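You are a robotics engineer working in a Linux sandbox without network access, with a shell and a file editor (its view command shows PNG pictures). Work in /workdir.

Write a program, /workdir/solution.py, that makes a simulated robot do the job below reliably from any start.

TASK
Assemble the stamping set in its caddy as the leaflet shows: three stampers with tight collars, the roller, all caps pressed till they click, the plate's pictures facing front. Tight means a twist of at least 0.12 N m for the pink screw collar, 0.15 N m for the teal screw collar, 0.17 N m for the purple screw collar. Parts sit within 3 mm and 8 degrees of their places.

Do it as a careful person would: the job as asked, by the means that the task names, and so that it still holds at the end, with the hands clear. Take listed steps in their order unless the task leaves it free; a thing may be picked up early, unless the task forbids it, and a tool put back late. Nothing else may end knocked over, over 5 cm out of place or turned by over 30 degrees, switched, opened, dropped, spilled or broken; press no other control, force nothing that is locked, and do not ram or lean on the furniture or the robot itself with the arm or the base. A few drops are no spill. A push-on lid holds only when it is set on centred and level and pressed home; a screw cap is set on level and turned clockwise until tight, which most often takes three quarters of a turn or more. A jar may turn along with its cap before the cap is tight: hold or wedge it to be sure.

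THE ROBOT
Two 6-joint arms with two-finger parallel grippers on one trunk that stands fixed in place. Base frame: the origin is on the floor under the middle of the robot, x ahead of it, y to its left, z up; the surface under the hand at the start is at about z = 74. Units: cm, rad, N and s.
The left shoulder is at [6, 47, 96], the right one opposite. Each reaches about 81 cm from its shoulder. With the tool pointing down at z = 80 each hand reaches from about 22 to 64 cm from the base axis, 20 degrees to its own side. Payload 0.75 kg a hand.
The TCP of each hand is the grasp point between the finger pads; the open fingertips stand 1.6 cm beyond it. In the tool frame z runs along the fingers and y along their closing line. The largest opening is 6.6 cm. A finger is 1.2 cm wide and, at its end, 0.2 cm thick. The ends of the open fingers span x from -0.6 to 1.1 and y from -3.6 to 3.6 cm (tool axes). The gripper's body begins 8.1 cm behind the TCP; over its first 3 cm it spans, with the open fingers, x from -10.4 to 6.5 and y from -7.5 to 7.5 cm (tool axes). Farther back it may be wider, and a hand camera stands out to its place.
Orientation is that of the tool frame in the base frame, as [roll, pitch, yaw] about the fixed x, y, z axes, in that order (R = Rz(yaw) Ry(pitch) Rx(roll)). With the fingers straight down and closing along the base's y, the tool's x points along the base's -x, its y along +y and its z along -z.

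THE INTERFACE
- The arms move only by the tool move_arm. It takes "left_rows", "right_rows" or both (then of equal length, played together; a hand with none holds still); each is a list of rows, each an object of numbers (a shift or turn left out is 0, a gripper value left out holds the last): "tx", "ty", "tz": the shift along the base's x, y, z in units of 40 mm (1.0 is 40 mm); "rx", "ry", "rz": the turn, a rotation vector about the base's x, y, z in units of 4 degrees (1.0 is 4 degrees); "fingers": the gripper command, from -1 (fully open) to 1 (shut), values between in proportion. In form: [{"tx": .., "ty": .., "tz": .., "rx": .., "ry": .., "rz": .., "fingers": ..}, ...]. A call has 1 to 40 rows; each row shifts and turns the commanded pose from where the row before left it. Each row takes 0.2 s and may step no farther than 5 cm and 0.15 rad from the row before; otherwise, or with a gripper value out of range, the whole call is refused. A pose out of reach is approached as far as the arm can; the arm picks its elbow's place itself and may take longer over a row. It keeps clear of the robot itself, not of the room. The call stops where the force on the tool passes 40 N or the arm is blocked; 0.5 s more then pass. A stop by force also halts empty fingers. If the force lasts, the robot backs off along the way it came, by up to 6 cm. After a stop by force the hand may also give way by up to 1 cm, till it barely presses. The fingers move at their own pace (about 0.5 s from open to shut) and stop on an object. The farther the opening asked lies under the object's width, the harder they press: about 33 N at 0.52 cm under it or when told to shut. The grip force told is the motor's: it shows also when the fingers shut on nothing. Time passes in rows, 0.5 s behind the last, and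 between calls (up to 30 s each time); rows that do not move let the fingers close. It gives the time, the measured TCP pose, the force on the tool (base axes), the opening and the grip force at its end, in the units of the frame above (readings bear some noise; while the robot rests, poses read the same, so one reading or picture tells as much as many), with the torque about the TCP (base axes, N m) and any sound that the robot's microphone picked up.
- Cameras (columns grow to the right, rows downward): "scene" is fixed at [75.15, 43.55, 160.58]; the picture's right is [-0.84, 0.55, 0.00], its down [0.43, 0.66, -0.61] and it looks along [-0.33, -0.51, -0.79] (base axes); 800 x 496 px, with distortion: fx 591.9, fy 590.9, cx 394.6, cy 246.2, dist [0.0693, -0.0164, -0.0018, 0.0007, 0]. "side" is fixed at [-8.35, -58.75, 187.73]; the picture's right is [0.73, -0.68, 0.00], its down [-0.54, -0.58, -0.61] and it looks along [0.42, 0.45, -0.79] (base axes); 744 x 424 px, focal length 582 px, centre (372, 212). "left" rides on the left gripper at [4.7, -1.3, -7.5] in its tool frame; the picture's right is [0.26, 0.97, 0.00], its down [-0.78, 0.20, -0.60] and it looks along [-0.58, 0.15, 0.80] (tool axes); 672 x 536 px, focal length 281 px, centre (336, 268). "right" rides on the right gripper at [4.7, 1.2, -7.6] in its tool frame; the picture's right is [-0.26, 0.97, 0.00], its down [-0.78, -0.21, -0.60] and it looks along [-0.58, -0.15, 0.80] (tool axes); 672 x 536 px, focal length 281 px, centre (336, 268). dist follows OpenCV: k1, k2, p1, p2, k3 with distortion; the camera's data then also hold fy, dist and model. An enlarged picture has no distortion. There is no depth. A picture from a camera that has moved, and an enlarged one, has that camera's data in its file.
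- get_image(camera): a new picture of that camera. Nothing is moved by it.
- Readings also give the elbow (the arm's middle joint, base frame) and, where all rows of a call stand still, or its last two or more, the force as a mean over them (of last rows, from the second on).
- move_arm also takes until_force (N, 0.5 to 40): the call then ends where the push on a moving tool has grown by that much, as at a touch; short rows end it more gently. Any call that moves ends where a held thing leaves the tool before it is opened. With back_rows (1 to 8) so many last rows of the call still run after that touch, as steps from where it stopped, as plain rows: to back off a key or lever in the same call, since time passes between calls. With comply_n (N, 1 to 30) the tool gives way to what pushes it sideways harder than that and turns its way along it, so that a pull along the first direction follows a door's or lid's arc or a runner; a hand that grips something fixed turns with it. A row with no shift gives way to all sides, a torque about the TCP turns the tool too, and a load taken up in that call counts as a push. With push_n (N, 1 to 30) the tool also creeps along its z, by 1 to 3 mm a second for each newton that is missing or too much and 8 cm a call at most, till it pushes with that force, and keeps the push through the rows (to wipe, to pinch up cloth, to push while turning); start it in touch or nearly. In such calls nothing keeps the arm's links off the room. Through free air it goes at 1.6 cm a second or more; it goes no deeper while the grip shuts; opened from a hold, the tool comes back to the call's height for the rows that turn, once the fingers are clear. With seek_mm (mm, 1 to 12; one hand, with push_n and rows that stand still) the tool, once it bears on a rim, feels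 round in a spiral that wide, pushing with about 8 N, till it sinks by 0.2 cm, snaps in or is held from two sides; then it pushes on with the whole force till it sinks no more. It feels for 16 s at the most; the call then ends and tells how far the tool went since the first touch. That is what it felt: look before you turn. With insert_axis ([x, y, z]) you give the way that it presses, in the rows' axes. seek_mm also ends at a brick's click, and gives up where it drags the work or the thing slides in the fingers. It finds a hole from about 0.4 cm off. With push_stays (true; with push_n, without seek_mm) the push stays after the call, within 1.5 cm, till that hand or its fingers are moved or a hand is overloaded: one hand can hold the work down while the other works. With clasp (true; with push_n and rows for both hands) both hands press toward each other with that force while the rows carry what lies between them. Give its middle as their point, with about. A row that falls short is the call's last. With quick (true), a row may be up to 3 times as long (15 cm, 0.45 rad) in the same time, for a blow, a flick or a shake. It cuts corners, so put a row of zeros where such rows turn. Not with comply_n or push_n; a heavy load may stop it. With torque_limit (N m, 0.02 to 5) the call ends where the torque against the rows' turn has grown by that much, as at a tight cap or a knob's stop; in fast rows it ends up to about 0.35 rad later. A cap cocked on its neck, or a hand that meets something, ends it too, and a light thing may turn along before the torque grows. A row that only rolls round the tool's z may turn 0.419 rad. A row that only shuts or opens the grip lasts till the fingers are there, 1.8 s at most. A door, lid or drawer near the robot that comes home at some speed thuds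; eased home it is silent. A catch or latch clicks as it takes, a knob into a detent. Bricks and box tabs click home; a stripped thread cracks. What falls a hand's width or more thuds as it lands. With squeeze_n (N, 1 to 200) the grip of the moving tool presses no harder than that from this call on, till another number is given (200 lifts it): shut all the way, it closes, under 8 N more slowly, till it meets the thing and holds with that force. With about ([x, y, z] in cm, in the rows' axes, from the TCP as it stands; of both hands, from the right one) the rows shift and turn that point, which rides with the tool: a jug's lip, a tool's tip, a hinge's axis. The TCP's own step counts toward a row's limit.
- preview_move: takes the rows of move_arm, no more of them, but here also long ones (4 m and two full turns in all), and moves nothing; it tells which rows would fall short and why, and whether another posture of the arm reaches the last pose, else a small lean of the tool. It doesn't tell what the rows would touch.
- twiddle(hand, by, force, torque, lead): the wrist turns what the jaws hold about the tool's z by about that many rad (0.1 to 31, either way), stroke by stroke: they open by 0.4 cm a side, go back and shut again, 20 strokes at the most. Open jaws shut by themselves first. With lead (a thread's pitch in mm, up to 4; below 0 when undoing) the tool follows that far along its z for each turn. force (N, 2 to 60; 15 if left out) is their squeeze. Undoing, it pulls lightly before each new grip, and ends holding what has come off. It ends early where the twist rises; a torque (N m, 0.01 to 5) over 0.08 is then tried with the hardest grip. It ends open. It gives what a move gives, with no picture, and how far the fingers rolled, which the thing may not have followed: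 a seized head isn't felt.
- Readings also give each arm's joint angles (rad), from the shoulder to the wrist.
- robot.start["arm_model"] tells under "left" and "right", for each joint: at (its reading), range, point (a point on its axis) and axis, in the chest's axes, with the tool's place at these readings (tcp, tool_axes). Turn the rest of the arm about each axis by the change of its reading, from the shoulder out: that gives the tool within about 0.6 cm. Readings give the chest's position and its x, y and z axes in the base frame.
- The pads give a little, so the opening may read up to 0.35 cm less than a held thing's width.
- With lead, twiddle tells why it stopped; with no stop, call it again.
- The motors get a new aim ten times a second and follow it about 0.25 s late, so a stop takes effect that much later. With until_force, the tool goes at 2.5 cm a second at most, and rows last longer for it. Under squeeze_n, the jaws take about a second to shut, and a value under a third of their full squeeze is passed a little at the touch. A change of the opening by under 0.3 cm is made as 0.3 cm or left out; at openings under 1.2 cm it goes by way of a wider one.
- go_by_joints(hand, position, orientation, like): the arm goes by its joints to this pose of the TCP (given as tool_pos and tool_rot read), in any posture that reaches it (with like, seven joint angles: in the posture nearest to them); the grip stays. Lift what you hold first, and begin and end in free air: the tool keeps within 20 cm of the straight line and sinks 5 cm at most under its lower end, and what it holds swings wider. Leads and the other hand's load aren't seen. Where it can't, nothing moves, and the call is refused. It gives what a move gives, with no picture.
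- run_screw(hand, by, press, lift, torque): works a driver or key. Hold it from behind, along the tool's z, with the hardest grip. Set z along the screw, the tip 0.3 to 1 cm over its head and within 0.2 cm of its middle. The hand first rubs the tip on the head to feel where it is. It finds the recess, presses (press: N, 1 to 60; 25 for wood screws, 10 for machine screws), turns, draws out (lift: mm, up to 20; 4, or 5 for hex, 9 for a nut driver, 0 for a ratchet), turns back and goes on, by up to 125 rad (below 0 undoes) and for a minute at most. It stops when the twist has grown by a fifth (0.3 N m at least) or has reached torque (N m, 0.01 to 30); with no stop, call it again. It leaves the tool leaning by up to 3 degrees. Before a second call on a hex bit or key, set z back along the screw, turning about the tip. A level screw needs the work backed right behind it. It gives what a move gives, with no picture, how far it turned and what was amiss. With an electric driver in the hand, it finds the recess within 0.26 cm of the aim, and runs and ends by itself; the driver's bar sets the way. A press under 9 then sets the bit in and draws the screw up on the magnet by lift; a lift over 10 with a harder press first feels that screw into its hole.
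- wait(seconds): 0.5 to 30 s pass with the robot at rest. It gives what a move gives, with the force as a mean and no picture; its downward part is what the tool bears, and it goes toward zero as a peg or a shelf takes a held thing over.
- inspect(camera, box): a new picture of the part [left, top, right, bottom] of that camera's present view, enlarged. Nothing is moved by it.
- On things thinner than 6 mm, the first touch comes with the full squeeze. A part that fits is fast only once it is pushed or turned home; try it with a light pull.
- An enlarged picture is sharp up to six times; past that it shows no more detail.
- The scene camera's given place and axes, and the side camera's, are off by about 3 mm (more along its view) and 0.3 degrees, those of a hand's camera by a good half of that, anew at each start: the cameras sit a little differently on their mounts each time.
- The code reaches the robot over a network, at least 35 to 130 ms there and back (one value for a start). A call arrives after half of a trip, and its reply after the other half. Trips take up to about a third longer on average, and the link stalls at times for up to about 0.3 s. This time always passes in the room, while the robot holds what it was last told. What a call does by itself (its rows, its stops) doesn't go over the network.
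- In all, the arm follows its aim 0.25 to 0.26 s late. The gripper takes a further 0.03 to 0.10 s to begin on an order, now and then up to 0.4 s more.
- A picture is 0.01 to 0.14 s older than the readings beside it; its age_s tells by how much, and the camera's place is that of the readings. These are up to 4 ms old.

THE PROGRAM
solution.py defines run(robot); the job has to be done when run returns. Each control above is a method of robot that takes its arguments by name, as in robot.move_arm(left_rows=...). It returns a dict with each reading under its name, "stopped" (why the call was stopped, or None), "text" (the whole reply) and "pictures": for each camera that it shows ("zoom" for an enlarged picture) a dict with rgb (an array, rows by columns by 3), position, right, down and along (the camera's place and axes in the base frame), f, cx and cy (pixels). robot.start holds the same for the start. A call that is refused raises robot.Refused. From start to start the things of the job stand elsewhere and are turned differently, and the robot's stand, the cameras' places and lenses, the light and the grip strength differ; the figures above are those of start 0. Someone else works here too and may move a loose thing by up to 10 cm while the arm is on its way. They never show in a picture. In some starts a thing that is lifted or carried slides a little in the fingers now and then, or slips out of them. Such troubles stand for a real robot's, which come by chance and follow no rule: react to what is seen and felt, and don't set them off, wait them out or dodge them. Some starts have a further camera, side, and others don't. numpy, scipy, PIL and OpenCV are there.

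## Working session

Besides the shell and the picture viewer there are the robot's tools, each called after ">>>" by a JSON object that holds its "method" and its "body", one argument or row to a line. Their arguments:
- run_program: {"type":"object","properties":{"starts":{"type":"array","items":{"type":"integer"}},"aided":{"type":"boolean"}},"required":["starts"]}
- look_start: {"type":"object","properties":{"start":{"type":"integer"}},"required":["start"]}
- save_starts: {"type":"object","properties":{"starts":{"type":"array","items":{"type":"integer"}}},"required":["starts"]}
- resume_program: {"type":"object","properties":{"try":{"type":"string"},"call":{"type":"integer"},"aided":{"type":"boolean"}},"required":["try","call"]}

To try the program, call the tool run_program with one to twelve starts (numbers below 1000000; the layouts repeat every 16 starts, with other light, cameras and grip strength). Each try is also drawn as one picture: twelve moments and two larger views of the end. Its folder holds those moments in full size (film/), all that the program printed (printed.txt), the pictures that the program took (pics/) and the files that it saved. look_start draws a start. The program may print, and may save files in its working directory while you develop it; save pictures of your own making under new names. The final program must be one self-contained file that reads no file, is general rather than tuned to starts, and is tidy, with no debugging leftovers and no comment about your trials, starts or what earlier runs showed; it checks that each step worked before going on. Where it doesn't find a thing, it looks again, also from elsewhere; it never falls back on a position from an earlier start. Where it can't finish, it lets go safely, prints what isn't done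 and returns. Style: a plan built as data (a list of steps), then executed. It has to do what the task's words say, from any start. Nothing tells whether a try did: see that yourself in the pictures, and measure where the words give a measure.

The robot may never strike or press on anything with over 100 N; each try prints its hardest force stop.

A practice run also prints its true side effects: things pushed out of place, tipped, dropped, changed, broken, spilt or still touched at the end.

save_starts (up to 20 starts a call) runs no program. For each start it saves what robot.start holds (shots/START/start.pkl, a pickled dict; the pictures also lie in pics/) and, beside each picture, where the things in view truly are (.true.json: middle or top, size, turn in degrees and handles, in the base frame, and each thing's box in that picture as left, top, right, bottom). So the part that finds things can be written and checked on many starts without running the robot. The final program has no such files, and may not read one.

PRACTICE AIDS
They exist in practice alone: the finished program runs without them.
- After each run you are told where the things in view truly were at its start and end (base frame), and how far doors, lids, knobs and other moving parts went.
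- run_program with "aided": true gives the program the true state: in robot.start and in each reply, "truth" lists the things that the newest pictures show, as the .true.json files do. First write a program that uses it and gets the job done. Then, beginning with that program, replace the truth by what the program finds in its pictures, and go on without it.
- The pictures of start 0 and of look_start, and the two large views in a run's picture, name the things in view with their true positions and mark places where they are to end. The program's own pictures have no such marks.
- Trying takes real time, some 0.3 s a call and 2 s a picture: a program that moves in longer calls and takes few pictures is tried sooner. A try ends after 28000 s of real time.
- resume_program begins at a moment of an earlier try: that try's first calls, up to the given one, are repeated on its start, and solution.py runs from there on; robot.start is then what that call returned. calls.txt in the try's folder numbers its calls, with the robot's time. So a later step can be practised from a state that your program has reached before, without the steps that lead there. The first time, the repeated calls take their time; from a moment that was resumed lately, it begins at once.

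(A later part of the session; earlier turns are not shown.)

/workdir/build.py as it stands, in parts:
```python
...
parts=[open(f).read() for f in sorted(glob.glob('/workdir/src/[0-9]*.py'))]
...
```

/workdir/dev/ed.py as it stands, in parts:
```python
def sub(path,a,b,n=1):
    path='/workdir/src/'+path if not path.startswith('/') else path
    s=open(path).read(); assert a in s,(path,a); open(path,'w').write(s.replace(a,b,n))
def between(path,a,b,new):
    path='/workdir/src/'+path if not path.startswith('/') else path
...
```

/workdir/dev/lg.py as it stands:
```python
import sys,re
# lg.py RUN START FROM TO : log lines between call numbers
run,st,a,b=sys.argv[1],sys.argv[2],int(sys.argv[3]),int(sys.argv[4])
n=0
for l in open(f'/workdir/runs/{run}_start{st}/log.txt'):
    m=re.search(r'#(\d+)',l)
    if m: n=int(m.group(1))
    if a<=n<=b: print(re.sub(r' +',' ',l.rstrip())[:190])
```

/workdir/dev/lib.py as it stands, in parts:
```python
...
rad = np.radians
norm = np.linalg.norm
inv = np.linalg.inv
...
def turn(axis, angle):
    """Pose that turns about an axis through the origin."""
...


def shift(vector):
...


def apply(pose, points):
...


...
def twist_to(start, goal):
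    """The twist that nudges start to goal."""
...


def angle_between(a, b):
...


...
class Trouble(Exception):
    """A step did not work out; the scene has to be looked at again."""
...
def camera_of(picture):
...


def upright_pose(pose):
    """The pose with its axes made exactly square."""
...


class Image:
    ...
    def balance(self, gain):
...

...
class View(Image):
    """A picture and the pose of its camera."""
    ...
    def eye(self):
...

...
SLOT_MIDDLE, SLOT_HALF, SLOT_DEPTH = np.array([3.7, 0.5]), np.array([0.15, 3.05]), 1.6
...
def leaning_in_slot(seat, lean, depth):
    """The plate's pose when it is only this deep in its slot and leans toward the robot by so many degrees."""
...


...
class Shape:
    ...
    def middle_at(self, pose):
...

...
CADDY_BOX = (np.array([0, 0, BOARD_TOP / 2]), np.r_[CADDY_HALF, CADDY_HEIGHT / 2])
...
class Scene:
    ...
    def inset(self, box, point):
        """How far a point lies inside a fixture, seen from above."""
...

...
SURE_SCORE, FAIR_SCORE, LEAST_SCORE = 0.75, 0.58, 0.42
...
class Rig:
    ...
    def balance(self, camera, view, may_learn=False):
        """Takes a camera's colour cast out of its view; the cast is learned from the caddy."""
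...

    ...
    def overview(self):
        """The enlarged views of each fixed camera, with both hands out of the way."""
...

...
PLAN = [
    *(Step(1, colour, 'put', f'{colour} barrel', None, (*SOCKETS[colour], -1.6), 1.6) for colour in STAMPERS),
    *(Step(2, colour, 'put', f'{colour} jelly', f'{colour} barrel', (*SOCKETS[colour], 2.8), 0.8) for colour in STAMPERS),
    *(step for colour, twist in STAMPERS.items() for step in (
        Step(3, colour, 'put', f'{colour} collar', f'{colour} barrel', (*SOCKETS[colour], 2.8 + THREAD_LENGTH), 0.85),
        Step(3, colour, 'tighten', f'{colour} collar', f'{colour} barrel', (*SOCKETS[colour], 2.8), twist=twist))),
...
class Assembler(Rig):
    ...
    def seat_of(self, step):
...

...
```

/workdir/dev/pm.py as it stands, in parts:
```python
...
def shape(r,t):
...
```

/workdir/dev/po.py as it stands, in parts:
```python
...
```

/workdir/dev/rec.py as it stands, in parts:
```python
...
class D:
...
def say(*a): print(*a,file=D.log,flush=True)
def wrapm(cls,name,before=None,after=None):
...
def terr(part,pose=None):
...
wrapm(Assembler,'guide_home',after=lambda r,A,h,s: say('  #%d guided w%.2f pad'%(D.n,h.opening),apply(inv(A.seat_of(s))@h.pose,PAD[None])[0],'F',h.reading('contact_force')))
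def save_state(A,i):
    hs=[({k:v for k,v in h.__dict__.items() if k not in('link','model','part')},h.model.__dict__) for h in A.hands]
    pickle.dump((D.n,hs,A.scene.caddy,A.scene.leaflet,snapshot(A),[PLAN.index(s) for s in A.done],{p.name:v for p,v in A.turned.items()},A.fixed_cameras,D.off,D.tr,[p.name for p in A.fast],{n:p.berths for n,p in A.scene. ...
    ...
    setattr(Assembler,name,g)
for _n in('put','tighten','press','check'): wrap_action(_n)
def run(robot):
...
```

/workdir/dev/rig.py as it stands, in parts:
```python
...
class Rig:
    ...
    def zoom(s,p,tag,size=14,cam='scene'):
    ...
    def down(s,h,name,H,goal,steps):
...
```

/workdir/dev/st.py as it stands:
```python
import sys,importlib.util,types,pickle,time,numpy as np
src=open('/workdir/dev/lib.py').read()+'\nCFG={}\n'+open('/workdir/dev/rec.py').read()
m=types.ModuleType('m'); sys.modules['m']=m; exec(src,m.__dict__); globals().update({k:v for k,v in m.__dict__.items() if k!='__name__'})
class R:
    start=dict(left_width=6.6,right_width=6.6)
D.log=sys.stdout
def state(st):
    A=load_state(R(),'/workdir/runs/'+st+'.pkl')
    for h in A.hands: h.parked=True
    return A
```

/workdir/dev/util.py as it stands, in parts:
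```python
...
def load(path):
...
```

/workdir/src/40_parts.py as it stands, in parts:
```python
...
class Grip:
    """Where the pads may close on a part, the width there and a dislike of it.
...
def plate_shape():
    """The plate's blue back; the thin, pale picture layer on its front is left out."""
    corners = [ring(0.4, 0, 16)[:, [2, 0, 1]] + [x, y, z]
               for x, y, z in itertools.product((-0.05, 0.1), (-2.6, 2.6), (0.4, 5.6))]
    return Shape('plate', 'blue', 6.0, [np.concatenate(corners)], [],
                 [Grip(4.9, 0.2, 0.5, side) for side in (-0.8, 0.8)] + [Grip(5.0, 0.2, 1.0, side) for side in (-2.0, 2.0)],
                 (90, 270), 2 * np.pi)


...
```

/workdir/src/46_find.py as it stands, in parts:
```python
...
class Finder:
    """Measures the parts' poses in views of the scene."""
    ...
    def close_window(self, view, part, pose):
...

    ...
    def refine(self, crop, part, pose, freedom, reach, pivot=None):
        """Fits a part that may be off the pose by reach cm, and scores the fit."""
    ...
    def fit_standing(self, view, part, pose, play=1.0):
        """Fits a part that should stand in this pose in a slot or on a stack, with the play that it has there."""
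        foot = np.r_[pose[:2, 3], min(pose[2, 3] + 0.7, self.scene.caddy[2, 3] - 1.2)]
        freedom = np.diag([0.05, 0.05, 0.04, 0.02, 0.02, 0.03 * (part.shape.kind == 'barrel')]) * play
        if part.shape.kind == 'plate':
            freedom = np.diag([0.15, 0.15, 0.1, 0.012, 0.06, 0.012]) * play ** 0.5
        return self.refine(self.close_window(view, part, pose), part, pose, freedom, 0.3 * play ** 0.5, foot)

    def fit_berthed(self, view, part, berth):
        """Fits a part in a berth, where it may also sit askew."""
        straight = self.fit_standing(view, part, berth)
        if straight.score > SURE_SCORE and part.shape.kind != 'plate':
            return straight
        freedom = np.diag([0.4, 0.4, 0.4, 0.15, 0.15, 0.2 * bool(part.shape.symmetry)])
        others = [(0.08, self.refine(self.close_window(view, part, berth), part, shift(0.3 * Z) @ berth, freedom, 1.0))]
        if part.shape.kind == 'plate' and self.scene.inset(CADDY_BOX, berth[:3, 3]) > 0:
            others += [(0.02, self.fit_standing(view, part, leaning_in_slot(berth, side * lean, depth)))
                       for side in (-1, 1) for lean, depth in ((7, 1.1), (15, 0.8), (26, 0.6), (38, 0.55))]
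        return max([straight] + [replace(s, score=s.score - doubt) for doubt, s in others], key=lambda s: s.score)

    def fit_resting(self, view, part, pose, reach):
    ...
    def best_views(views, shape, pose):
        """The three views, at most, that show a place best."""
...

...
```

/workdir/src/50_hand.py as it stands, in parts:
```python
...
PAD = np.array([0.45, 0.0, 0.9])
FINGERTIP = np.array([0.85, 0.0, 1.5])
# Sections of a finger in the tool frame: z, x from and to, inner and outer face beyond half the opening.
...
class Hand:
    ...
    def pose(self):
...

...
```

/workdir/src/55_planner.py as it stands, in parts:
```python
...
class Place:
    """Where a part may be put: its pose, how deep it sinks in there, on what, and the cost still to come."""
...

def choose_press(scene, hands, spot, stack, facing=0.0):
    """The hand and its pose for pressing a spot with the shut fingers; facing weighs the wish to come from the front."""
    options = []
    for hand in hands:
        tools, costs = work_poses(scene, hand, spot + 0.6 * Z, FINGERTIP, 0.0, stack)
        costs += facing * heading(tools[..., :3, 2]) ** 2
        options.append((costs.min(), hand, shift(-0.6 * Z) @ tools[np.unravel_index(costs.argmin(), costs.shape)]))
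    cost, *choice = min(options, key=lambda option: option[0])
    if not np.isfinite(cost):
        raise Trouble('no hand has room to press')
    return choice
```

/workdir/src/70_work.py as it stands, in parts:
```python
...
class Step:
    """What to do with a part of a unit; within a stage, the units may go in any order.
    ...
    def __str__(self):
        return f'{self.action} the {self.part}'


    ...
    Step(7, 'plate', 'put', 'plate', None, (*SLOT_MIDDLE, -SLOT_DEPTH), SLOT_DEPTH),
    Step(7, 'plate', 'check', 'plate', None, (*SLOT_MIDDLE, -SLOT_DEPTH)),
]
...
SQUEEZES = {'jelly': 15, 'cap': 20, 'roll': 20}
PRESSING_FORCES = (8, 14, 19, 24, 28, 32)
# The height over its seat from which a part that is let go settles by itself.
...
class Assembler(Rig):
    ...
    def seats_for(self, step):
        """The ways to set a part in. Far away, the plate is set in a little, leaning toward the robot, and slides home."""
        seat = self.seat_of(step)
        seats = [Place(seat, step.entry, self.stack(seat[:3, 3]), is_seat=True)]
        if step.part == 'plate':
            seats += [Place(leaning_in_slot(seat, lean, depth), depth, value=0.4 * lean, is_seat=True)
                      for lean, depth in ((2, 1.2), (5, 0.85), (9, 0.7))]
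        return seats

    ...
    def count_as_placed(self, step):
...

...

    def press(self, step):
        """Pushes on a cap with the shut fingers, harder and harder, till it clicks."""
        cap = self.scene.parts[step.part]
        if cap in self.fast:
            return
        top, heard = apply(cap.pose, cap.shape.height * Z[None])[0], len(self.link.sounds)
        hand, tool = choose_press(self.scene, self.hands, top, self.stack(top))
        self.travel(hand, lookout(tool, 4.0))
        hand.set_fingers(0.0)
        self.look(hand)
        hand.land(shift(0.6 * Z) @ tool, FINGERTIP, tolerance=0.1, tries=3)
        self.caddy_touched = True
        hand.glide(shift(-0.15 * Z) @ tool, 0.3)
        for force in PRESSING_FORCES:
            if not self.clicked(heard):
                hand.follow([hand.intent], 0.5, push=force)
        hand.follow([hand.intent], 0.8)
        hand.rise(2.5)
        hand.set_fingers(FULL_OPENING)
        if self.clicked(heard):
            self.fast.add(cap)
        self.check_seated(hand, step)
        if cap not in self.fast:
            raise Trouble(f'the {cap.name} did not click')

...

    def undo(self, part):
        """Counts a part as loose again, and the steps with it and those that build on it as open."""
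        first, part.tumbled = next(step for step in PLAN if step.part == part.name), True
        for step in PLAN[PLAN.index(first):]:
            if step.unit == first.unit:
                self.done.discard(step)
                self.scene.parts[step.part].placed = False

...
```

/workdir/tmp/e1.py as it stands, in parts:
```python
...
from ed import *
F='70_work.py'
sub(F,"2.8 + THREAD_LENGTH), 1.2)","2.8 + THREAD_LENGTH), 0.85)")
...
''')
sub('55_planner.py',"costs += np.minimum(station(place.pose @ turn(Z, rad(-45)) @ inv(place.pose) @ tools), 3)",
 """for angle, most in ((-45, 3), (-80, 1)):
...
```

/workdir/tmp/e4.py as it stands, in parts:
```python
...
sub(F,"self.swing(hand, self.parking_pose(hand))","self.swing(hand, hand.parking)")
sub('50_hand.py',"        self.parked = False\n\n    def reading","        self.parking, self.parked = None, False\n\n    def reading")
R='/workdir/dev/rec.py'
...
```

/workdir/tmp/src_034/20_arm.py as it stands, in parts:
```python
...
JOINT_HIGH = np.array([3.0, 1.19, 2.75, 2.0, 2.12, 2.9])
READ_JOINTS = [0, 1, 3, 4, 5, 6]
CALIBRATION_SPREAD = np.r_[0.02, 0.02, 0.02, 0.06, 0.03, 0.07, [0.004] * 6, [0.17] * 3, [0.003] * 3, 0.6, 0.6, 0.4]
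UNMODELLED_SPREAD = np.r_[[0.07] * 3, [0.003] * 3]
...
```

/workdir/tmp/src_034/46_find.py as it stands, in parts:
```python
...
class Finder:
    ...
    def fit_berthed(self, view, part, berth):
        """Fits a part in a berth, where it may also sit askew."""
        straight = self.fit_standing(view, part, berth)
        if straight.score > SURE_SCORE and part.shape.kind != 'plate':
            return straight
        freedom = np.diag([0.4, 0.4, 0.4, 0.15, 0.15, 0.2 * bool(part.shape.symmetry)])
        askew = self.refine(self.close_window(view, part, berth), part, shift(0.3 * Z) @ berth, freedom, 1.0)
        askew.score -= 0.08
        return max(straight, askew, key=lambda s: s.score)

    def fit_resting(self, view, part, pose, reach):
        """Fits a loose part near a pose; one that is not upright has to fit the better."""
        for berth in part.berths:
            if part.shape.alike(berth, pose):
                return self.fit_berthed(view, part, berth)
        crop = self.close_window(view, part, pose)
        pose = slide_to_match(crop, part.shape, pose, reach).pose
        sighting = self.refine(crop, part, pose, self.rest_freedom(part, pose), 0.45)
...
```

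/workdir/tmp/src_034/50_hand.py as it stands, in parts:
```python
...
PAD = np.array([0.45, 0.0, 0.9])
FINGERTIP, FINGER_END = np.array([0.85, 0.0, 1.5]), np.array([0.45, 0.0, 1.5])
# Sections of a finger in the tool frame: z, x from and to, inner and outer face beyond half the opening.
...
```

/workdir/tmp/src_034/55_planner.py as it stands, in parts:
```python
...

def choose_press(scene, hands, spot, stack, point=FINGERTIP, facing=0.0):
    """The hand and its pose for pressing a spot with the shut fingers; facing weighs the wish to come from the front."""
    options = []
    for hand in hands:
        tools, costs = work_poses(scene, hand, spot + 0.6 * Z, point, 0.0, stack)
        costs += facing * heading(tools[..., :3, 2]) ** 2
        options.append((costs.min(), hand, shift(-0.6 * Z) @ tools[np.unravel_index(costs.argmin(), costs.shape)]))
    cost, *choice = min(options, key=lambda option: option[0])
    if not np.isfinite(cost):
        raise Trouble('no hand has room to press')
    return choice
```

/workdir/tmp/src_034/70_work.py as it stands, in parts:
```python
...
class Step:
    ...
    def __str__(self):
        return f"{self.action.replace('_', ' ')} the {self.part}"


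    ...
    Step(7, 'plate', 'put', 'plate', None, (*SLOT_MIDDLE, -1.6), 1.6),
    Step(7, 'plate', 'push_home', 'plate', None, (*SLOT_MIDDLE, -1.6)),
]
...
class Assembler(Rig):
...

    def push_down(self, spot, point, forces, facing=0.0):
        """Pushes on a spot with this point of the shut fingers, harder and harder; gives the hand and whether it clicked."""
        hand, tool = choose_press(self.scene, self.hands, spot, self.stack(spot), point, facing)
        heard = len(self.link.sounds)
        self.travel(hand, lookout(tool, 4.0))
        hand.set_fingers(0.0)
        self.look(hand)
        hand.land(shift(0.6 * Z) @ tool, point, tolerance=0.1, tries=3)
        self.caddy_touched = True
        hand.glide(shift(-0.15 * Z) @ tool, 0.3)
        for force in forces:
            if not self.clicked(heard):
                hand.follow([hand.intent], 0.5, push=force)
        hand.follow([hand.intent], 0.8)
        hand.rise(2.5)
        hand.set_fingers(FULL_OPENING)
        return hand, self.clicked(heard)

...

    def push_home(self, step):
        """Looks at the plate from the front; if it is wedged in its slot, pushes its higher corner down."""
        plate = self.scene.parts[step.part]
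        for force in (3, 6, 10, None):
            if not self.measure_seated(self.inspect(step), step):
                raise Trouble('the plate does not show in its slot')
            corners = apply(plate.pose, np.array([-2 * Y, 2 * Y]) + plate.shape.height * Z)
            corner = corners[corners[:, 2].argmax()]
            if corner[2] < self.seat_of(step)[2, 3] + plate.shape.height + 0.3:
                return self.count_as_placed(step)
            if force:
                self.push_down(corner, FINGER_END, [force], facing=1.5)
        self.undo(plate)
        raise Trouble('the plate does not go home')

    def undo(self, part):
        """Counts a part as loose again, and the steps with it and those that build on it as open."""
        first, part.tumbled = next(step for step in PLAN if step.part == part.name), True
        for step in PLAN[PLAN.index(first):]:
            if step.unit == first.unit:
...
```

>>> {"method": "resume_program", "body": {
  "try": "034_start70",
  "call": 1771,
  "aided": true
}}

```text
start 70: the program ran to its end; ended at 2868 s after 114 calls; force stops 0; side effects: none; picture: runs/038_start70/film.png
truly, at the start (base frame, cm): pink stamper barrel middle [65.0, 12.3, 76.6], turned 11.0 degrees; small jelly head middle [40.4, 18.3, 76.0], turned 147.0 degrees; teal stamper barrel middle [68.5, 22.0, 75.6], turned 79.0 degrees; medium jelly head middle [42.4, 29.2, 76.0], turned -47.0 degrees; purple stamper barrel middle [51.7, 25.2, 77.4], turned -99.0 degrees; large jelly head middle [49.9, 18.3, 76.0], turned -124.0 degrees; roller handle middle [70.5, -31.9, 75.9], turned -110.0 degrees; refill roll middle [51.7, -29.2, 77.2], turned -90.0 degrees; winter picture plate middle [37.4, -11.5, 77.8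], turned -90.0 degrees; pink screw collar middle [59.0, -21.0, 75.6], turned -90.0 degrees; pink dust cap middle [37.3, -29.5, 75.8], turned -90.0 degrees; teal screw collar middle [44.5, -29.5, 75.6], turned -90.0 degrees; teal dust cap middle [37.3, 1.0, 75.8], turned -90.0 degrees; purple screw collar middle [45.1, -19.3, 75.6], turned 13.0 degrees; purple dust cap middle [37.3, 8.8, 75.8], turned -160.0 degrees; yellow end cap middle [51.7, -21.2, 75.4], turned -90.0 degrees
truly, at the end (base frame, cm): pink stamper barrel middle [51.6, 8.4, 78.2], turned -33.0 degrees; teal stamper barrel middle [51.6, 1.9, 78.2], turned 28.0 degrees; purple stamper barrel middle [51.4, -5.2, 78.2], turned -30.0 degrees; roller handle middle [51.4, -12.2, 81.0], turned -67.0 degrees; refill roll middle [51.4, -12.2, 83.5], turned 121.0 degrees; winter picture plate middle [57.0, -1.4, 78.6], turned -90.0 degrees; pink screw collar middle [51.6, 8.4, 80.8], turned -59.0 degrees; pink dust cap middle [51.6, 8.4, 82.1], turned 4.0 degrees; teal screw collar middle [51.6, 1.9, 80.8], turned -12.0 degrees; teal dust cap middle [51.6, 1.9, 82.1], turned -55.0 degrees; purple screw collar middle [51.4, -5.2, 80.8], turned 106.0 degrees; purple dust cap middle [51.4, -5.2, 82.1], turned 133.0 degrees; yellow end cap middle [51.4, -12.2, 86.6], turned 104.0 degrees
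done 24 of 24 calls 1885 real 117 []
```

```bash
cd /workdir; python dev/lg.py 038 70 1793 1853 | grep -v "genexpr\|look\|held"| cut -c1-200
```

```text
 place seat right tilt 31 az 81 camz -0.5 q [ 0.57 1.08 0.66 0.53 1.03 -1.15]
 #1794 4 rows aim [ 588. 259. 1832.] q-aim [ 0. 29. 14. 7. -6. -10.] q-int [-1. 2. -3. 6. 1. -8.] read-q [ 3. -2.] side [ 0. -1. -1.] err [0.04 0.1 0.03]
 #1795 9 rows aim [564. 924. 613.] q-aim [ 2. 9. 16. -1. -1. -0.] q-int [-2. 2. -1. -0. 4. 2.] read-q [ 4. -8.] side [-1. 1. -1.] err [ 0.03 -0.13 -0.15]
 #1796 5 rows aim [ 564. 1044. 613.] q-aim [ 2. -9. 34. 1. -10. -5.] q-int [ -2. -16. 17. 7. -13. -8.] read-q [ 5. -8.] side [-1. 1. -1.] err [ 0.11 -0.02 0.54]
 #1799 2 rows aim [ 560. 1063. 580.] q-aim [ 3. 3. 30. 4. -16. -9.] q-int [ -1. -3. 13. 3. -11. -6.] read-q [ 4. -4.] side [-1. 1. -1.] err [-0. -0.04 -0.2 ]
 #1800 7 rows aim [ 578. 1075. 611.] q-aim [-4. 5. 23. -1. -9. -5.] q-int [ -2. -2. 21. 5. -12. -8.] read-q [ 0. -1.] side [1. 1. 1.] err [-0.09 -0.18 -0.55]
 #1801 5 rows aim [ 562. 1032. 558.] q-aim [ 2. 41. 8. -2. -0. 2.] q-int [ 0. 3. -31. -8. 17. 13.] read-q [ 2. -4.] side [-1. -1. -1.] err [0.23 0.09 0.74]
 #1802 11 rows aim [ 580. 1077. 590.] q-aim [-2. -0. 30. -3. -9. -4.] q-int [ 2. -5. 6. -2. 0. 0.] read-q [ 4. -7.] side [1. 1. 1.] err [-0.12 0.02 0.09]
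 #1803 4 rows aim [ 560. 1036. 554.] q-aim [ 3. 36. 24. -2. -7. -4.] q-int [ -0. 3. -19. -6. 11. 7.] read-q [ 5. -9.] side [-1. -1. -1.] err [0.18 0. 0.42]
 #1804 11 rows aim [ 578. 1080. 585.] q-aim [-1. 12. 5. -9. 0. -1.] q-int [ 1. 11. -22. -6. 9. 4.] read-q [ 2. -5.] side [1. 1. 1.] err [0.11 0.09 0.02]
 #1805 4 rows aim [ 559. 1028. 570.] q-aim [ 3. 46. 5. -3. -1. 1.] q-int [ -2. 4. -22. -3. 10. 9.] read-q [ 3. -6.] side [-1. -1. -1.] err [0.25 0.02 0.43]
 #1806 11 rows aim [ 577. 1073. 601.] q-aim [ 0. 8. 18. -4. -3. -1.] q-int [ 2. -1. 6. 3. -0. 1.] read-q [ 5. -6.] side [1. 1. 1.] err [-0.19 0.06 -0.15]
 land 4 [-0.23 0.06 -0.15] trim [ 1. 1. 12. 1. -8. -6.]
 #1808 3 rows aim [ 560. 1077. 532.] q-aim [-1. 10. 9. -1. 5. -1.] q-int [ -5. 2. -18. -0. 15. 7.] read-q [ 3. -3.] side [-1. 1. -1.] err [ 0.21 -0.19 0.44]
 #1809 7 rows aim [ 578. 1089. 566.] q-aim [ -1. 11. -1. -12. 12. 9.] q-int [ 1. 3. -13. -6. 15. 11.] read-q [ 3. -5.] side [1. 1. 1.] err [-0.05 -0.03 0.17]
 #1810 4 rows aim [ 559. 1042. 545.] q-aim [ 1. 51. -20. -3. 15. 7.] q-int [ -4. 7. -35. 3. 11. 4.] read-q [ 5. -7.] side [-1. -1. -1.] err [0.45 0.06 0.75]
 #1811 11 rows aim [ 577. 1087. 579.] q-aim [-3. 19. 10. -5. 1. -3.] q-int [ -2. 8. 11. 7. -11. -12.] read-q [ 2. -0.] side [1. 1. 1.] err [-0.05 -0.08 -0.77]
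 #1812 5 rows aim [ 560. 1037. 538.] q-aim [ 2. 46. -5. -3. 10. 6.] q-int [ -2. -3. -26. -2. 14. 12.] read-q [ 3. -2.] side [-1. -1. -1.] err [0.29 0.08 1.05]
 #1813 11 rows aim [ 578. 1081. 571.] q-aim [-3. 6. 13. -4. -1. 2.] q-int [ -1. -11. 7. 3. -5. 2.] read-q [ 4. -7.] side [1. 1. 1.] err [0.08 0.05 0.5 ]
 #1814 4 rows aim [ 561. 1044. 533.] q-aim [ 2. 38. 19. -1. -9. -4.] q-int [-1. -4. -8. -2. -2. 0.] read-q [ 7. -11.] side [-1. -1. -1.] err [0.26 0.03 0.54]
 #1815 11 rows aim [ 579. 1089. 567.] q-aim [ -4. 26. -25. -5. 21. 6.] q-int [ -1. 17. -36. 0. 20. 5.] read-q [ 3. -3.] side [1. 1. 1.] err [0.12 0.09 0.1 ]
 #1817 4 rows aim [ 559. 1064. 517.] q-aim [ 2. 45. -7. 2. 8. 1.] q-int [ -2. 15. -33. 1. 15. 6.] read-q [ 5. -7.] side [-1. -0. -1.] err [0.18 0.06 0.11]
 #1818 9 rows aim [ 577. 1097. 551.] q-aim [-2. 21. -9. -6. 16. 5.] q-int [ 0. 12. -21. -1. 15. 4.] read-q [ 3. -2.] side [1. 1. 1.] err [-0.04 0.03 -0.12]
 #1819 4 rows aim [ 559. 1040. 537.] q-aim [ 0. 47. 1. -4. 9. 1.] q-int [-3. -7. -5. -3. 1. 2.] read-q [ 4. -6.] side [-1. -1. -1.] err [ 0.29 -0.14 0.59]
 #1820 11 rows aim [ 577. 1085. 571.] q-aim [-2. 11. 6. -5. 2. 0.] q-int [ -0. -10. 15. 1. -14. -5.] read-q [ 4. -3.] side [1. 1. 1.] err [0.07 0.02 0.18]
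 #1821 4 rows aim [ 559. 1047. 527.] q-aim [ 1. 49. -5. 1. 11. 3.] q-int [ -3. 2. -21. -0. 12. 7.] read-q [ 2. -2.] side [-1. -1. -1.] err [ 0.22 -0.02 0.55]
 #1822 11 rows aim [ 577. 1092. 561.] q-aim [ -2. 20. -11. -3. 11. 0.] q-int [ 0. 6. -13. 2. 5. -2.] read-q [ 2. -1.] side [1. 1. 1.] err [0.05 0.1 0.07]
 #1823 4 rows aim [ 559. 1043. 536.] q-aim [ 5. 43. 14. -1. -2. -1.] q-int [ 1. -8. 6. -3. -4. 5.] read-q [ 5. -6.] side [-1. -1. -1.] err [0.02 0.02 0.29]
 #1824 11 rows aim [ 577. 1088. 570.] q-aim [-4. 7. 15. -6. -0. -1.] q-int [ -1. -11. 22. -2. -10. -2.] read-q [ 3. -3.] side [1. 1. 1.] err [-0.02 -0.2 -0.06]
 land 4 [-0.01 -0.22 -0.06] trim [ 1. 10. -8. 3. 4. -3.]
 #1826 4 rows aim [ 557. 1043. 537.] q-aim [ 1. 52. -7. -1. 10. 3.] q-int [ -2. 2. -15. -3. 8. 8.] read-q [1. 2.] side [-1. -1. -1.] err [ 0.22 -0.09 0.36]
 #1827 11 rows aim [ 575. 1087. 571.] q-aim [-2. 19. -8. -5. 13. 4.] q-int [ 0. 1. -0. -1. 3. 3.] read-q [ 2. -3.] side [1. 1. 1.] err [-0.06 -0.02 -0.06]
 #1828 4 rows aim [ 557. 1042. 537.] q-aim [ 1. 49. 8. 0. 3. -4.] q-int [-3. -2. 1. -0. -1. -1.] read-q [ 2. -2.] side [-1. -1. -1.] err [ 0.18 -0.16 0.13]
 #1829 11 rows aim [ 575. 1087. 571.] q-aim [ -2. 3. 29. -2. -12. -10.] q-int [ 0. -15. 37. 3. -25. -14.] read-q [ 3. -3.] side [1. 1. 1.] err [-0.07 -0.08 -0.16]
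 #1830 4 rows aim [ 557. 1053. 511.] q-aim [ -0. 33. 25. 2. -12. -9.] q-int [-4. -7. -8. -1. 0. 3.] read-q [ 3. -4.] side [-1. -1. -1.] err [ 0.38 -0.11 0.78]
 #1831 11 rows aim [ 575. 1098. 545.] q-aim [-1. 13. 13. -4. 0. -5.] q-int [ 1. 5. -5. -1. 5. 1.] read-q [ 4. -3.] side [1. 1. 1.] err [-0.07 0.01 -0.16]
 #1832 4 rows aim [ 556. 1050. 514.] q-aim [ 1. 52. -11. -3. 11. 6.] q-int [ -4. 8. -41. -5. 20. 17.] read-q [ 3. -4.] side [-1. -1. -1.] err [ 0.43 -0.05 0.81]
 #1833 11 rows aim [ 574. 1094. 548.] q-aim [-4. 18. 2. -3. 3. 1.] q-int [ -2. 7. -13. 1. 4. 6.] read-q [ 3. -5.] side [1. 1. 1.] err [ 0.17 -0.04 0. ]
 land 4 [ 0.17 -0.03 0.01] trim [ 2. 4. 14. 4. -6. -10.]
 #1835 4 rows aim [ 556. 1050. 512.] q-aim [ -2. 44. 8. 7. -7. -11.] q-int [ -7. 0. -22. 4. 2. 0.] read-q [ 1. -2.] side [-1. -1. -1.] err [ 0.56 -0.08 0.79]
 #1836 11 rows aim [ 574. 1095. 546.] q-aim [-3. 15. -3. -3. 5. -0.] q-int [ -2. 4. -18. 0. 6. 5.] read-q [ 2. -4.] side [1. 1. 1.] err [0.24 0.04 0.38]
 #1837 4 rows aim [ 557. 1047. 530.] q-aim [ 1. 43. 5. -3. -0. -2.] q-int [-2. -4. -7. -5. 3. 5.] read-q [ 4. -6.] side [-1. -1. -1.] err [ 0.23 -0.1 0.46]
 #1838 11 rows aim [ 575. 1091. 564.] q-aim [-4. 15. -1. -4. 8. -0.] q-int [-0. -0. 3. -0. 3. 0.] read-q [ 2. -2.] side [1. 1. 1.] err [-0.08 -0.08 -0.11]
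 #1839 4 rows aim [ 558. 1047. 528.] q-aim [ 1. 46. 13. 1. -6. -5.] q-int [-2. -2. -1. -1. -5. 2.] read-q [ 3. -5.] side [-1. -1. -1.] err [ 0.2 -0.04 0.15]
 #1840 11 rows aim [ 576. 1091. 563.] q-aim [ -4. 11. 20. -2. -11. -10.] q-int [ -1. -4. 22. 1. -18. -10.] read-q [ 5. -5.] side [1. 1. 1.] err [-0.01 -0.09 -0.43]
 #1841 4 rows aim [ 558. 1049. 513.] q-aim [ 3. 35. 29. 1. -18. -8.] q-int [ 1. -10. 1. -3. -5. 5.] read-q [ 3. -4.] side [-1. -1. -1.] err [0.14 0.12 0.64]
 #1842 11 rows aim [ 576. 1094. 547.] q-aim [ -1. 5. 29. 3. -17. -6.] q-int [ 3. -7. 15. 6. -12. 1.] read-q [ 2. -5.] side [1. 1. 1.] err [-0.14 0.19 0.05]
 land 4 [-0.14 0.22 0.06] trim [ -1. 4. 13. 5. -11. -11.]
 #1843 insert from [-0.14 0.18 1.32] [-0.2 0.1 -0.3] true [-0.29 0.1 1.26]
 #1844 19 rows aim [ 571. 1094. 584.] q-aim [ 0. -1. 35. 3. -17. -16.] q-int [ 1. -14. 21. 6. -11. -9.] read-q [ 4. -5.] side [0. 1. 1.] err [-0.13 0.09 0.24]
 #1845 7 rows aim [ 576. 1096. 593.] q-aim [-2. 2. 16. 3. -8. -6.] q-int [ 2. -10. 2. 6. -3. 1.] read-q [ 4. -5.] side [1. 1. 1.] err [0. 0.23 0.63]
 #1845 INS plate seat 0.55 F [6. 4. 5.] | 25 d-12,12 | 65 d3,29
 #1846 4 rows aim [ 575. 1070. 588.] q-aim [-1. 34. 11. -5. -2. -4.] q-int [ -0. 5. -11. -5. 8. 6.] read-q [ 3. -3.] side [0. 0. 0.] err [ 0.05 -0.05 -0.03]
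 #1847 2 rows aim [ 575. 1070. 588.] q-aim [-1. 33. 11. 0. -4. -6.] q-int [ -0. 5. -10. -0. 5. 4.] read-q [ 4. -4.] side [0. 0. 0.] err [0.04 0.04 0.04]
 #1848 9 rows aim [ 566. 1135. 483.] q-aim [ 3. 10. 20. 2. -8. -10.] q-int [ 1. -2. -9. -1. 5. 3.] read-q [ 3. -6.] side [-1. 1. -1.] err [0.06 0.09 0.42]
 #1849 11 rows aim [ 571. 1081. 539.] q-aim [ -2. 37. 22. 1. -11. -8.] q-int [-2. -8. 8. 1. -6. -1.] read-q [ 2. -2.] side [-0. -1. 1.] err [ 0.14 -0.09 0.26]
 #1850 10 rows aim [ 569. 1122. 508.] q-aim [ 1. 6. 16. -1. -5. -4.] q-int [ -0. -6. -13. -2. 8. 6.] read-q [ 3. -2.] side [-1. 1. -1.] err [0.16 0.09 0.8 ]
 #1850 guided w0.63 pad [ 0.16 -1.72 6.93] F [-15.9 -9.5 1.4]
 #1851 4 rows aim [ 571. 1100. 503.] q-aim [-1. 22. 26. 0. -7. -8.] q-int [ 0. -7. 5. -0. 3. 3.] read-q [ 3. -4.] side [0. 0. 0.] err [-0.06 -0.02 0.27]
 #1852 2 rows aim [ 571. 1100. 503.] q-aim [-1. 22. 27. -0. -9. -7.] q-int [ 0. -6. 6. -0. -0. 4.] read-q [ 4. -6.] side [0. 0. 0.] err [-0.04 -0.02 0.19]
 #1853 5 rows aim [ 571. 1070. 435.] q-aim [ -1. 31. 40. 0. -23. -7.] q-int [ 0. -14. 12. -3. -10. 6.] read-q [ 5. -7.] side [-0. -1. -1.] err [0.13 0.01 0.57]
 => truth [57.0, -1.4, 78.6] tilt 3 yaw -90.0 off seat [-0.2 0.1 -0. ]
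STEP 23 check plate #1853 t2854
```

```bash
cd /workdir/dev; cat > pc.py <<'E'
from st import *
from util import load
import os,glob,re
# the plate check replayed on the last tiles of runs
def tiles(run,A):
    d='/workdir/runs/'+run
    F=sorted(glob.glob(d+'/pics/*zoom.png'),key=lambda f:int(os.path.basename(f).split('_')[0]))[-12:]; out=[]
    for f in F:
        pic=load(f); nominal=upright_pose(camera_of(pic))
        cam=min(A.fixed_poses,key=lambda c:norm(A.fixed_poses[c][:3,3]-nominal[:3,3]))
        v=View(pic,A.fixed_poses[cam]); A.balance(cam,v); v.cam=cam; out.append(v)
    return out
def cases(pats):
    for run in sorted(os.path.basename(r) for p in pats for r in glob.glob('/workdir/runs/'+p)):
        S=sorted(glob.glob('/workdir/runs/'+run+'/state23_*'),key=lambda s:int(s.split('_')[-1][:-4]))
        T=re.findall(r'=> truth (.*) yaw',open('/workdir/runs/'+run+'/log.txt').read())
        if S:
            A=state(S[-1][14:-4]); yield run,A,tiles(run,A),T[-1]
if __name__=='__main__':
    for run,A,V,T in cases(sys.argv[1:]):
        p=A.scene.parts['plate']; seat=A.seat_of(PLAN[23]); print(run,T)
        for v in A.finder.best_views(V,p.shape,seat):
            s=Finder.fit_berthed.__closure__ and A.finder.fit_wedged(v,p,seat); d=inv(seat)@s.pose
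            print('   ',v.cam,'%.2f'%s.score,p.shape.middle_at(d)-3*Z,'roll %.0f lean %.0f'%tuple(np.degrees(twist_to(np.eye(4),d)[3:5])))
E
python - <<'E'
from ed import *
sub('46_find.py','''        others = [(0.08, self.refine(self.close_window(view, part, berth), part, shift(0.3 * Z) @ berth, freedom, 1.0))]
        if part.shape.kind == 'plate' and self.scene.inset(CADDY_BOX, berth[:3, 3]) > 0:
            others += [(0.02, self.fit_standing(view, part, leaning_in_slot(berth, side * lean, depth)))
                       for side in (-1, 1) for lean, depth in ((7, 1.1), (15, 0.8), (26, 0.6), (38, 0.55))]
        return max([straight] + [replace(s, score=s.score - doubt) for doubt, s in others], key=lambda s: s.score)
''','''        askew = self.refine(self.close_window(view, part, berth), part, shift(0.3 * Z) @ berth, freedom, 1.0)
        askew.score -= 0.08
        return max(straight, askew, key=lambda s: s.score)

    def fit_wedged(self, view, plate, seat):
        """Fits the plate in its slot, where it may be home, hang on one corner or lean either way."""
        starts = [leaning_in_slot(seat, side * lean, depth) for side in (-1, 1) for lean, depth in ((9, 1.0), (20, 0.7), (34, 0.55))]
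        starts += [seat @ shift(corner) @ turn(X, -0.05 * corner[1]) @ shift(-corner) for corner in (-3 * Y, 3 * Y)]
        sightings = [self.fit_standing(view, plate, start) for start in [seat] + starts]
        return max(sightings, key=lambda s: s.score + 0.015 * (s is sightings[0]))
''')
sub('46_find.py',"np.diag([0.15, 0.15, 0.1, 0.012, 0.06, 0.012])","np.diag([0.15, 0.15, 0.1, 0.025, 0.06, 0.012])")
E
python ../build.py; time python pc.py '036*' '038*' '034_start7*' '037*'
```

```text
034_start70 [55.4, -1.1, 79.2] tilt 41
    scene 0.97 [-1.68  0.04  0.34] roll -0 lean -41
    scene 0.96 [-1.7   0.01  0.34] roll 1 lean -40
    side 0.94 [-1.8   0.44  0.49] roll -1 lean -39
034_start73 [52.2, -6.5, 78.6] tilt 0
    scene 0.99 [-0.02  0.01  0.03] roll -0 lean -1
    scene 0.99 [-0.02  0.02  0.01] roll 0 lean -1
    side 0.76 [-0.03 -0.06  0.01] roll 0 lean 1
034_start75 [55.6, -1.4, 79.2] tilt 31
    scene 0.98 [-1.63 -0.05  0.65] roll 1 lean -33
    scene 0.98 [-1.65 -0.04  0.66] roll 0 lean -33
    scene 0.98 [-1.68 -0.04  0.69] roll 0 lean -34
034_start76 [55.7, -0.6, 78.6] tilt 2
    scene 0.98 [-0.23  0.05 -0.03] roll 0 lean -3
    scene 0.98 [-0.23  0.08  0.02] roll -0 lean -2
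    scene 0.97 [-0.23  0.04 -0.01] roll -0 lean -2
034_start77 [52.4, -6.6, 78.6] tilt 3
    scene 0.98 [ 0.2   0.03 -0.02] roll 0 lean 2
    scene 0.99 [ 0.2  -0.02 -0.03] roll 0 lean 2
    scene 0.98 [ 0.19  0.02 -0.04] roll -0 lean 2
034_start78 [52.1, -6.6, 78.6] tilt 0
    scene 0.85 [-0.09 -0.07  0.1 ] roll 1 lean 0
    scene 0.82 [-0.03 -0.15  0.08] roll 0 lean -1
    side 0.98 [-0.05 -0.12  0.01] roll 0 lean -2
036_start70 [57.1, -1.8, 79.1] tilt 11
    scene 0.78 [-0.03 -0.45  0.39] roll 9 lean 0
    scene 0.80 [-0.07 -0.56  0.36] roll 9 lean 1
    side 0.96 [-0.09 -0.38  0.42] roll 8 lean -2
037_start64 [57.2, -1.5, 78.6] tilt 0
    scene 0.86 [ 0.07 -0.08 -0.1 ] roll -1 lean 2
    scene 0.84 [ 0.08 -0.01 -0.03] roll 1 lean 1
    side 0.94 [-0.    0.03 -0.03] roll -0 lean 1
038_start70 [57.0, -1.4, 78.6] tilt 3
    scene 0.84 [-0.12 -0.12 -0.08] roll -1 lean -3
    scene 0.80 [-0.13 -0.01 -0.05] roll -0 lean -3
    side 0.98 [-0.16 -0.01 -0.05] roll 0 lean -3
real	0m25.674s
user	0m25.687s
sys	0m0.096s
```

```bash
cd /workdir/dev; python - <<'E'
from ed import *
old=open('/workdir/tmp/src_034/70_work.py').read()
i,j=old.index('    def push_down(self'),old.index('    def push_home(self')
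between('70_work.py','    def press(self','    def undo(self',old[i:j].replace('(8, 14, 19, 24, 28, 32)','PRESSING_FORCES')+'''    def push_home(self, step):
        """Measures the plate with the fixed cameras; while it is wedged in its slot, pushes its higher corner down."""
        plate, ends = self.scene.parts[step.part], np.array([-Y, Y])
        for force in (3, 6, 10, None):
            views, seat = sum(self.overview(), []), self.seat_of(step)
            sighting = max((self.finder.fit_wedged(view, plate, seat) for view in self.finder.best_views(views, plate.shape, seat)),
                           key=lambda s: s.score)
            plate.pose = sighting.pose
            heights = apply(plate.pose, 3 * ends)[:, 2] - seat[2, 3]
            if sighting.score < LEAST_SCORE or angle_between(plate.pose[:3, 2], Z) > rad(18):
                break
            if heights.max() < 0.3:
                return self.count_as_placed(step)
            if force:
                self.push_down(apply(plate.pose, 2.2 * ends + plate.shape.height * Z)[heights.argmax()], FINGER_END, [force], 0.5)
        self.undo(plate)
        raise Trouble('the plate does not go home')

''')
sub('70_work.py',"Step(7, 'plate', 'check',","Step(7, 'plate', 'push_home',")
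sub('70_work.py',"""        return f'{self.action} the {self.part}'""",'''        return f"{self.action.replace('_', ' ')} the {self.part}"''')
sub('55_planner.py','def choose_press(scene, hands, spot, stack, facing=0.0):','def choose_press(scene, hands, spot, stack, point=FINGERTIP, facing=0.0):')
sub('55_planner.py','spot + 0.6 * Z, FINGERTIP, 0.0, stack)','spot + 0.6 * Z, point, 0.0, stack)')
sub('50_hand.py',"FINGERTIP = np.array([0.85, 0.0, 1.5])","FINGERTIP, FINGER_END = np.array([0.85, 0.0, 1.5]), np.array([0.45, 0.0, 1.5])")
sub('70_work.py','''            seats += [Place(leaning_in_slot(seat, lean, depth), depth, value=0.4 * lean, is_seat=True)
                      for lean, depth in ((2, 1.2), (5, 0.85), (9, 0.7))]
''','''            seats += [Place(leaning_in_slot(seat, lean, depth), depth, value=3 * (SLOT_DEPTH - depth), is_seat=True)
                      for lean, depth in ((2.5, 1.45), (4.5, 1.25), (2, 0.9), (5.5, 0.9), (9, 0.7))]
''')
sub('40_parts.py',"[Grip(4.9, 0.2, 0.5, side) for side in (-0.8, 0.8)] + [Grip(5.0, 0.2, 1.0, side) for side in (-2.0, 2.0)]","[Grip(5.2, 0.2, 0.25 * abs(side), side) for side in (-2.0, -0.8, 0.8, 2.0)]")
sub('20_arm.py',"READ_JOINTS = [0, 1, 3, 4, 5, 6]\n","")
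sub('/workdir/dev/rec.py',"'press','check')","'press','push_home')")
sub('/workdir/dev/rec.py',"def save_state","wrapm(Assembler,'push_down',after=lambda r,A,spot,*a,**k: say('  #%d pushed'%D.n,spot,r[0].name,r[1]))\nwrapm(Finder,'fit_wedged',after=lambda r,F,v,p,seat: say('  #%d wedged s%.2f'%(D.n,r.score),p.shape.middle_at(inv(seat)@r.pose)-3*Z,np.degrees(twist_to(seat,r.pose)[3:5]).round(),terr(p,r.pose)))\ndef save_state")
E
cd ..; python build.py rec "troubles=3,state='/workdir/runs/036_start70/state23_1853.pkl'"; cd dev;  python po.py 034_start70/state22_1771 | head -5
```

```text
034_start70/state22_1771 [57.18 -1.05 75.6 ]
0 1.6 tot 10.1 take 0.6 aside -0.8 right tilt 37 az 90 camz 0.6 q [0.53 1.18 0.54 0.7  1.1  1.95]
0 0.8 tot 8.9 take 2.1 aside -0.8 right tilt 45 az 90 camz -0.7 q [ 0.51  1.13  0.66  0.87  1.02 -1.32]
0 0.8 tot 9.3 take 0.6 aside -0.8 right tilt 37 az 90 camz 0.6 q [0.53 1.17 0.54 0.69 1.11 1.96]
2 1.2 tot 7.5 take 1.2 aside -0.8 right tilt 38 az 87 camz -0.6 q [ 0.54  1.14  0.58  0.68  1.06 -1.19]
```

>>> {"method": "resume_program", "body": {
  "try": "036_start70",
  "call": 1853,
  "aided": true
}}

```text
start 70: the program ran to its end; ended at 2895 s after 63 calls; force stops 0; side effects: none; picture: runs/039_start70/film.png
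truly, at the start (base frame, cm): pink stamper barrel middle [65.0, 12.3, 76.6], turned 11.0 degrees; small jelly head middle [40.4, 18.3, 76.0], turned 147.0 degrees; teal stamper barrel middle [68.5, 22.0, 75.6], turned 79.0 degrees; medium jelly head middle [42.4, 29.2, 76.0], turned -47.0 degrees; purple stamper barrel middle [51.7, 25.2, 77.4], turned -99.0 degrees; large jelly head middle [49.9, 18.3, 76.0], turned -124.0 degrees; roller handle middle [70.5, -31.9, 75.9], turned -110.0 degrees; refill roll middle [51.7, -29.2, 77.2], turned -90.0 degrees; winter picture plate middle [37.4, -11.5, 77.8], turned -90.0 degrees; pink screw collar middle [59.0, -21.0, 75.6], turned -90.0 degrees; pink dust cap middle [37.3, -29.5, 75.8], turned -90.0 degrees; teal screw collar middle [44.5, -29.5, 75.6], turned -90.0 degrees; teal dust cap middle [37.3, 1.0, 75.8], turned -90.0 degrees; purple screw collar middle [45.1, -19.3, 75.6], turned 13.0 degrees; purple dust cap middle [37.3, 8.8, 75.8], turned -160.0 degrees; yellow end cap middle [51.7, -21.2, 75.4], turned -90.0 degrees
truly, at the end (base frame, cm): pink stamper barrel middle [51.6, 8.4, 78.2], turned -33.0 degrees; teal stamper barrel middle [51.6, 2.0, 78.2], turned 28.0 degrees; purple stamper barrel middle [51.5, -5.2, 78.2], turned -30.0 degrees; roller handle middle [51.4, -12.2, 81.0], turned -67.0 degrees; refill roll middle [51.5, -12.2, 83.5], turned 121.0 degrees; winter picture plate middle [57.3, -1.4, 78.6], turned -90.0 degrees; pink screw collar middle [51.6, 8.4, 80.8], turned -59.0 degrees; pink dust cap middle [51.6, 8.4, 82.1], turned 4.0 degrees; teal screw collar middle [51.6, 2.0, 80.8], turned -12.0 degrees; teal dust cap middle [51.6, 2.0, 82.1], turned -55.0 degrees; purple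 screw collar middle [51.5, -5.2, 80.8], turned 106.0 degrees; purple dust cap middle [51.5, -5.2, 82.1], turned 133.0 degrees; yellow end cap middle [51.4, -12.2, 86.6], turned 104.0 degrees
done 24 of 24 calls 1916 real 37 []
```

```bash
cd /workdir; python dev/lg.py 039 70 1793 2853 | grep -v "genexpr"| cut -c1-200
```

```text
STEP 23 push_home plate #1853 t2851
 #1871 wedged s0.76 [ 0. -0.42 0.37] [ 8. -1.] err [ 0.1 -0.11 -0.13] tilt 8/11
 #1871 wedged s0.80 [-0.09 -0.54 0.39] [9. 1.] err [ 0.01 -0.24 -0.11] tilt 9/11
 #1871 wedged s0.97 [-0.09 -0.38 0.43] [ 8. -2.] err [ 0.01 -0.07 -0.07] tilt 8/11
 #1884 pushed [56.97 0.34 82.3 ] right False
 #1902 wedged s0.72 [ 0.35 -0.03 0.08] [1. 1.] err [ 0.25 -0.12 0.08] tilt 1/4
 #1902 wedged s0.72 [ 0.25 -0.01 0.07] [-0. 3.] err [ 0.15 -0.11 0.07] tilt 3/4
 #1902 wedged s0.95 [ 0.11 0.02 -0.01] [1. 4.] err [ 0.01 -0.08 -0.01] tilt 4/4
 => truth [57.3, -1.4, 78.6] tilt 4 yaw -90.0 off seat [ 0.1 0.1 -0. ]
 #1916 survey 0s caddy [53.48 -1.55 77.2 ] leaflet [71.43 -2.31]
```

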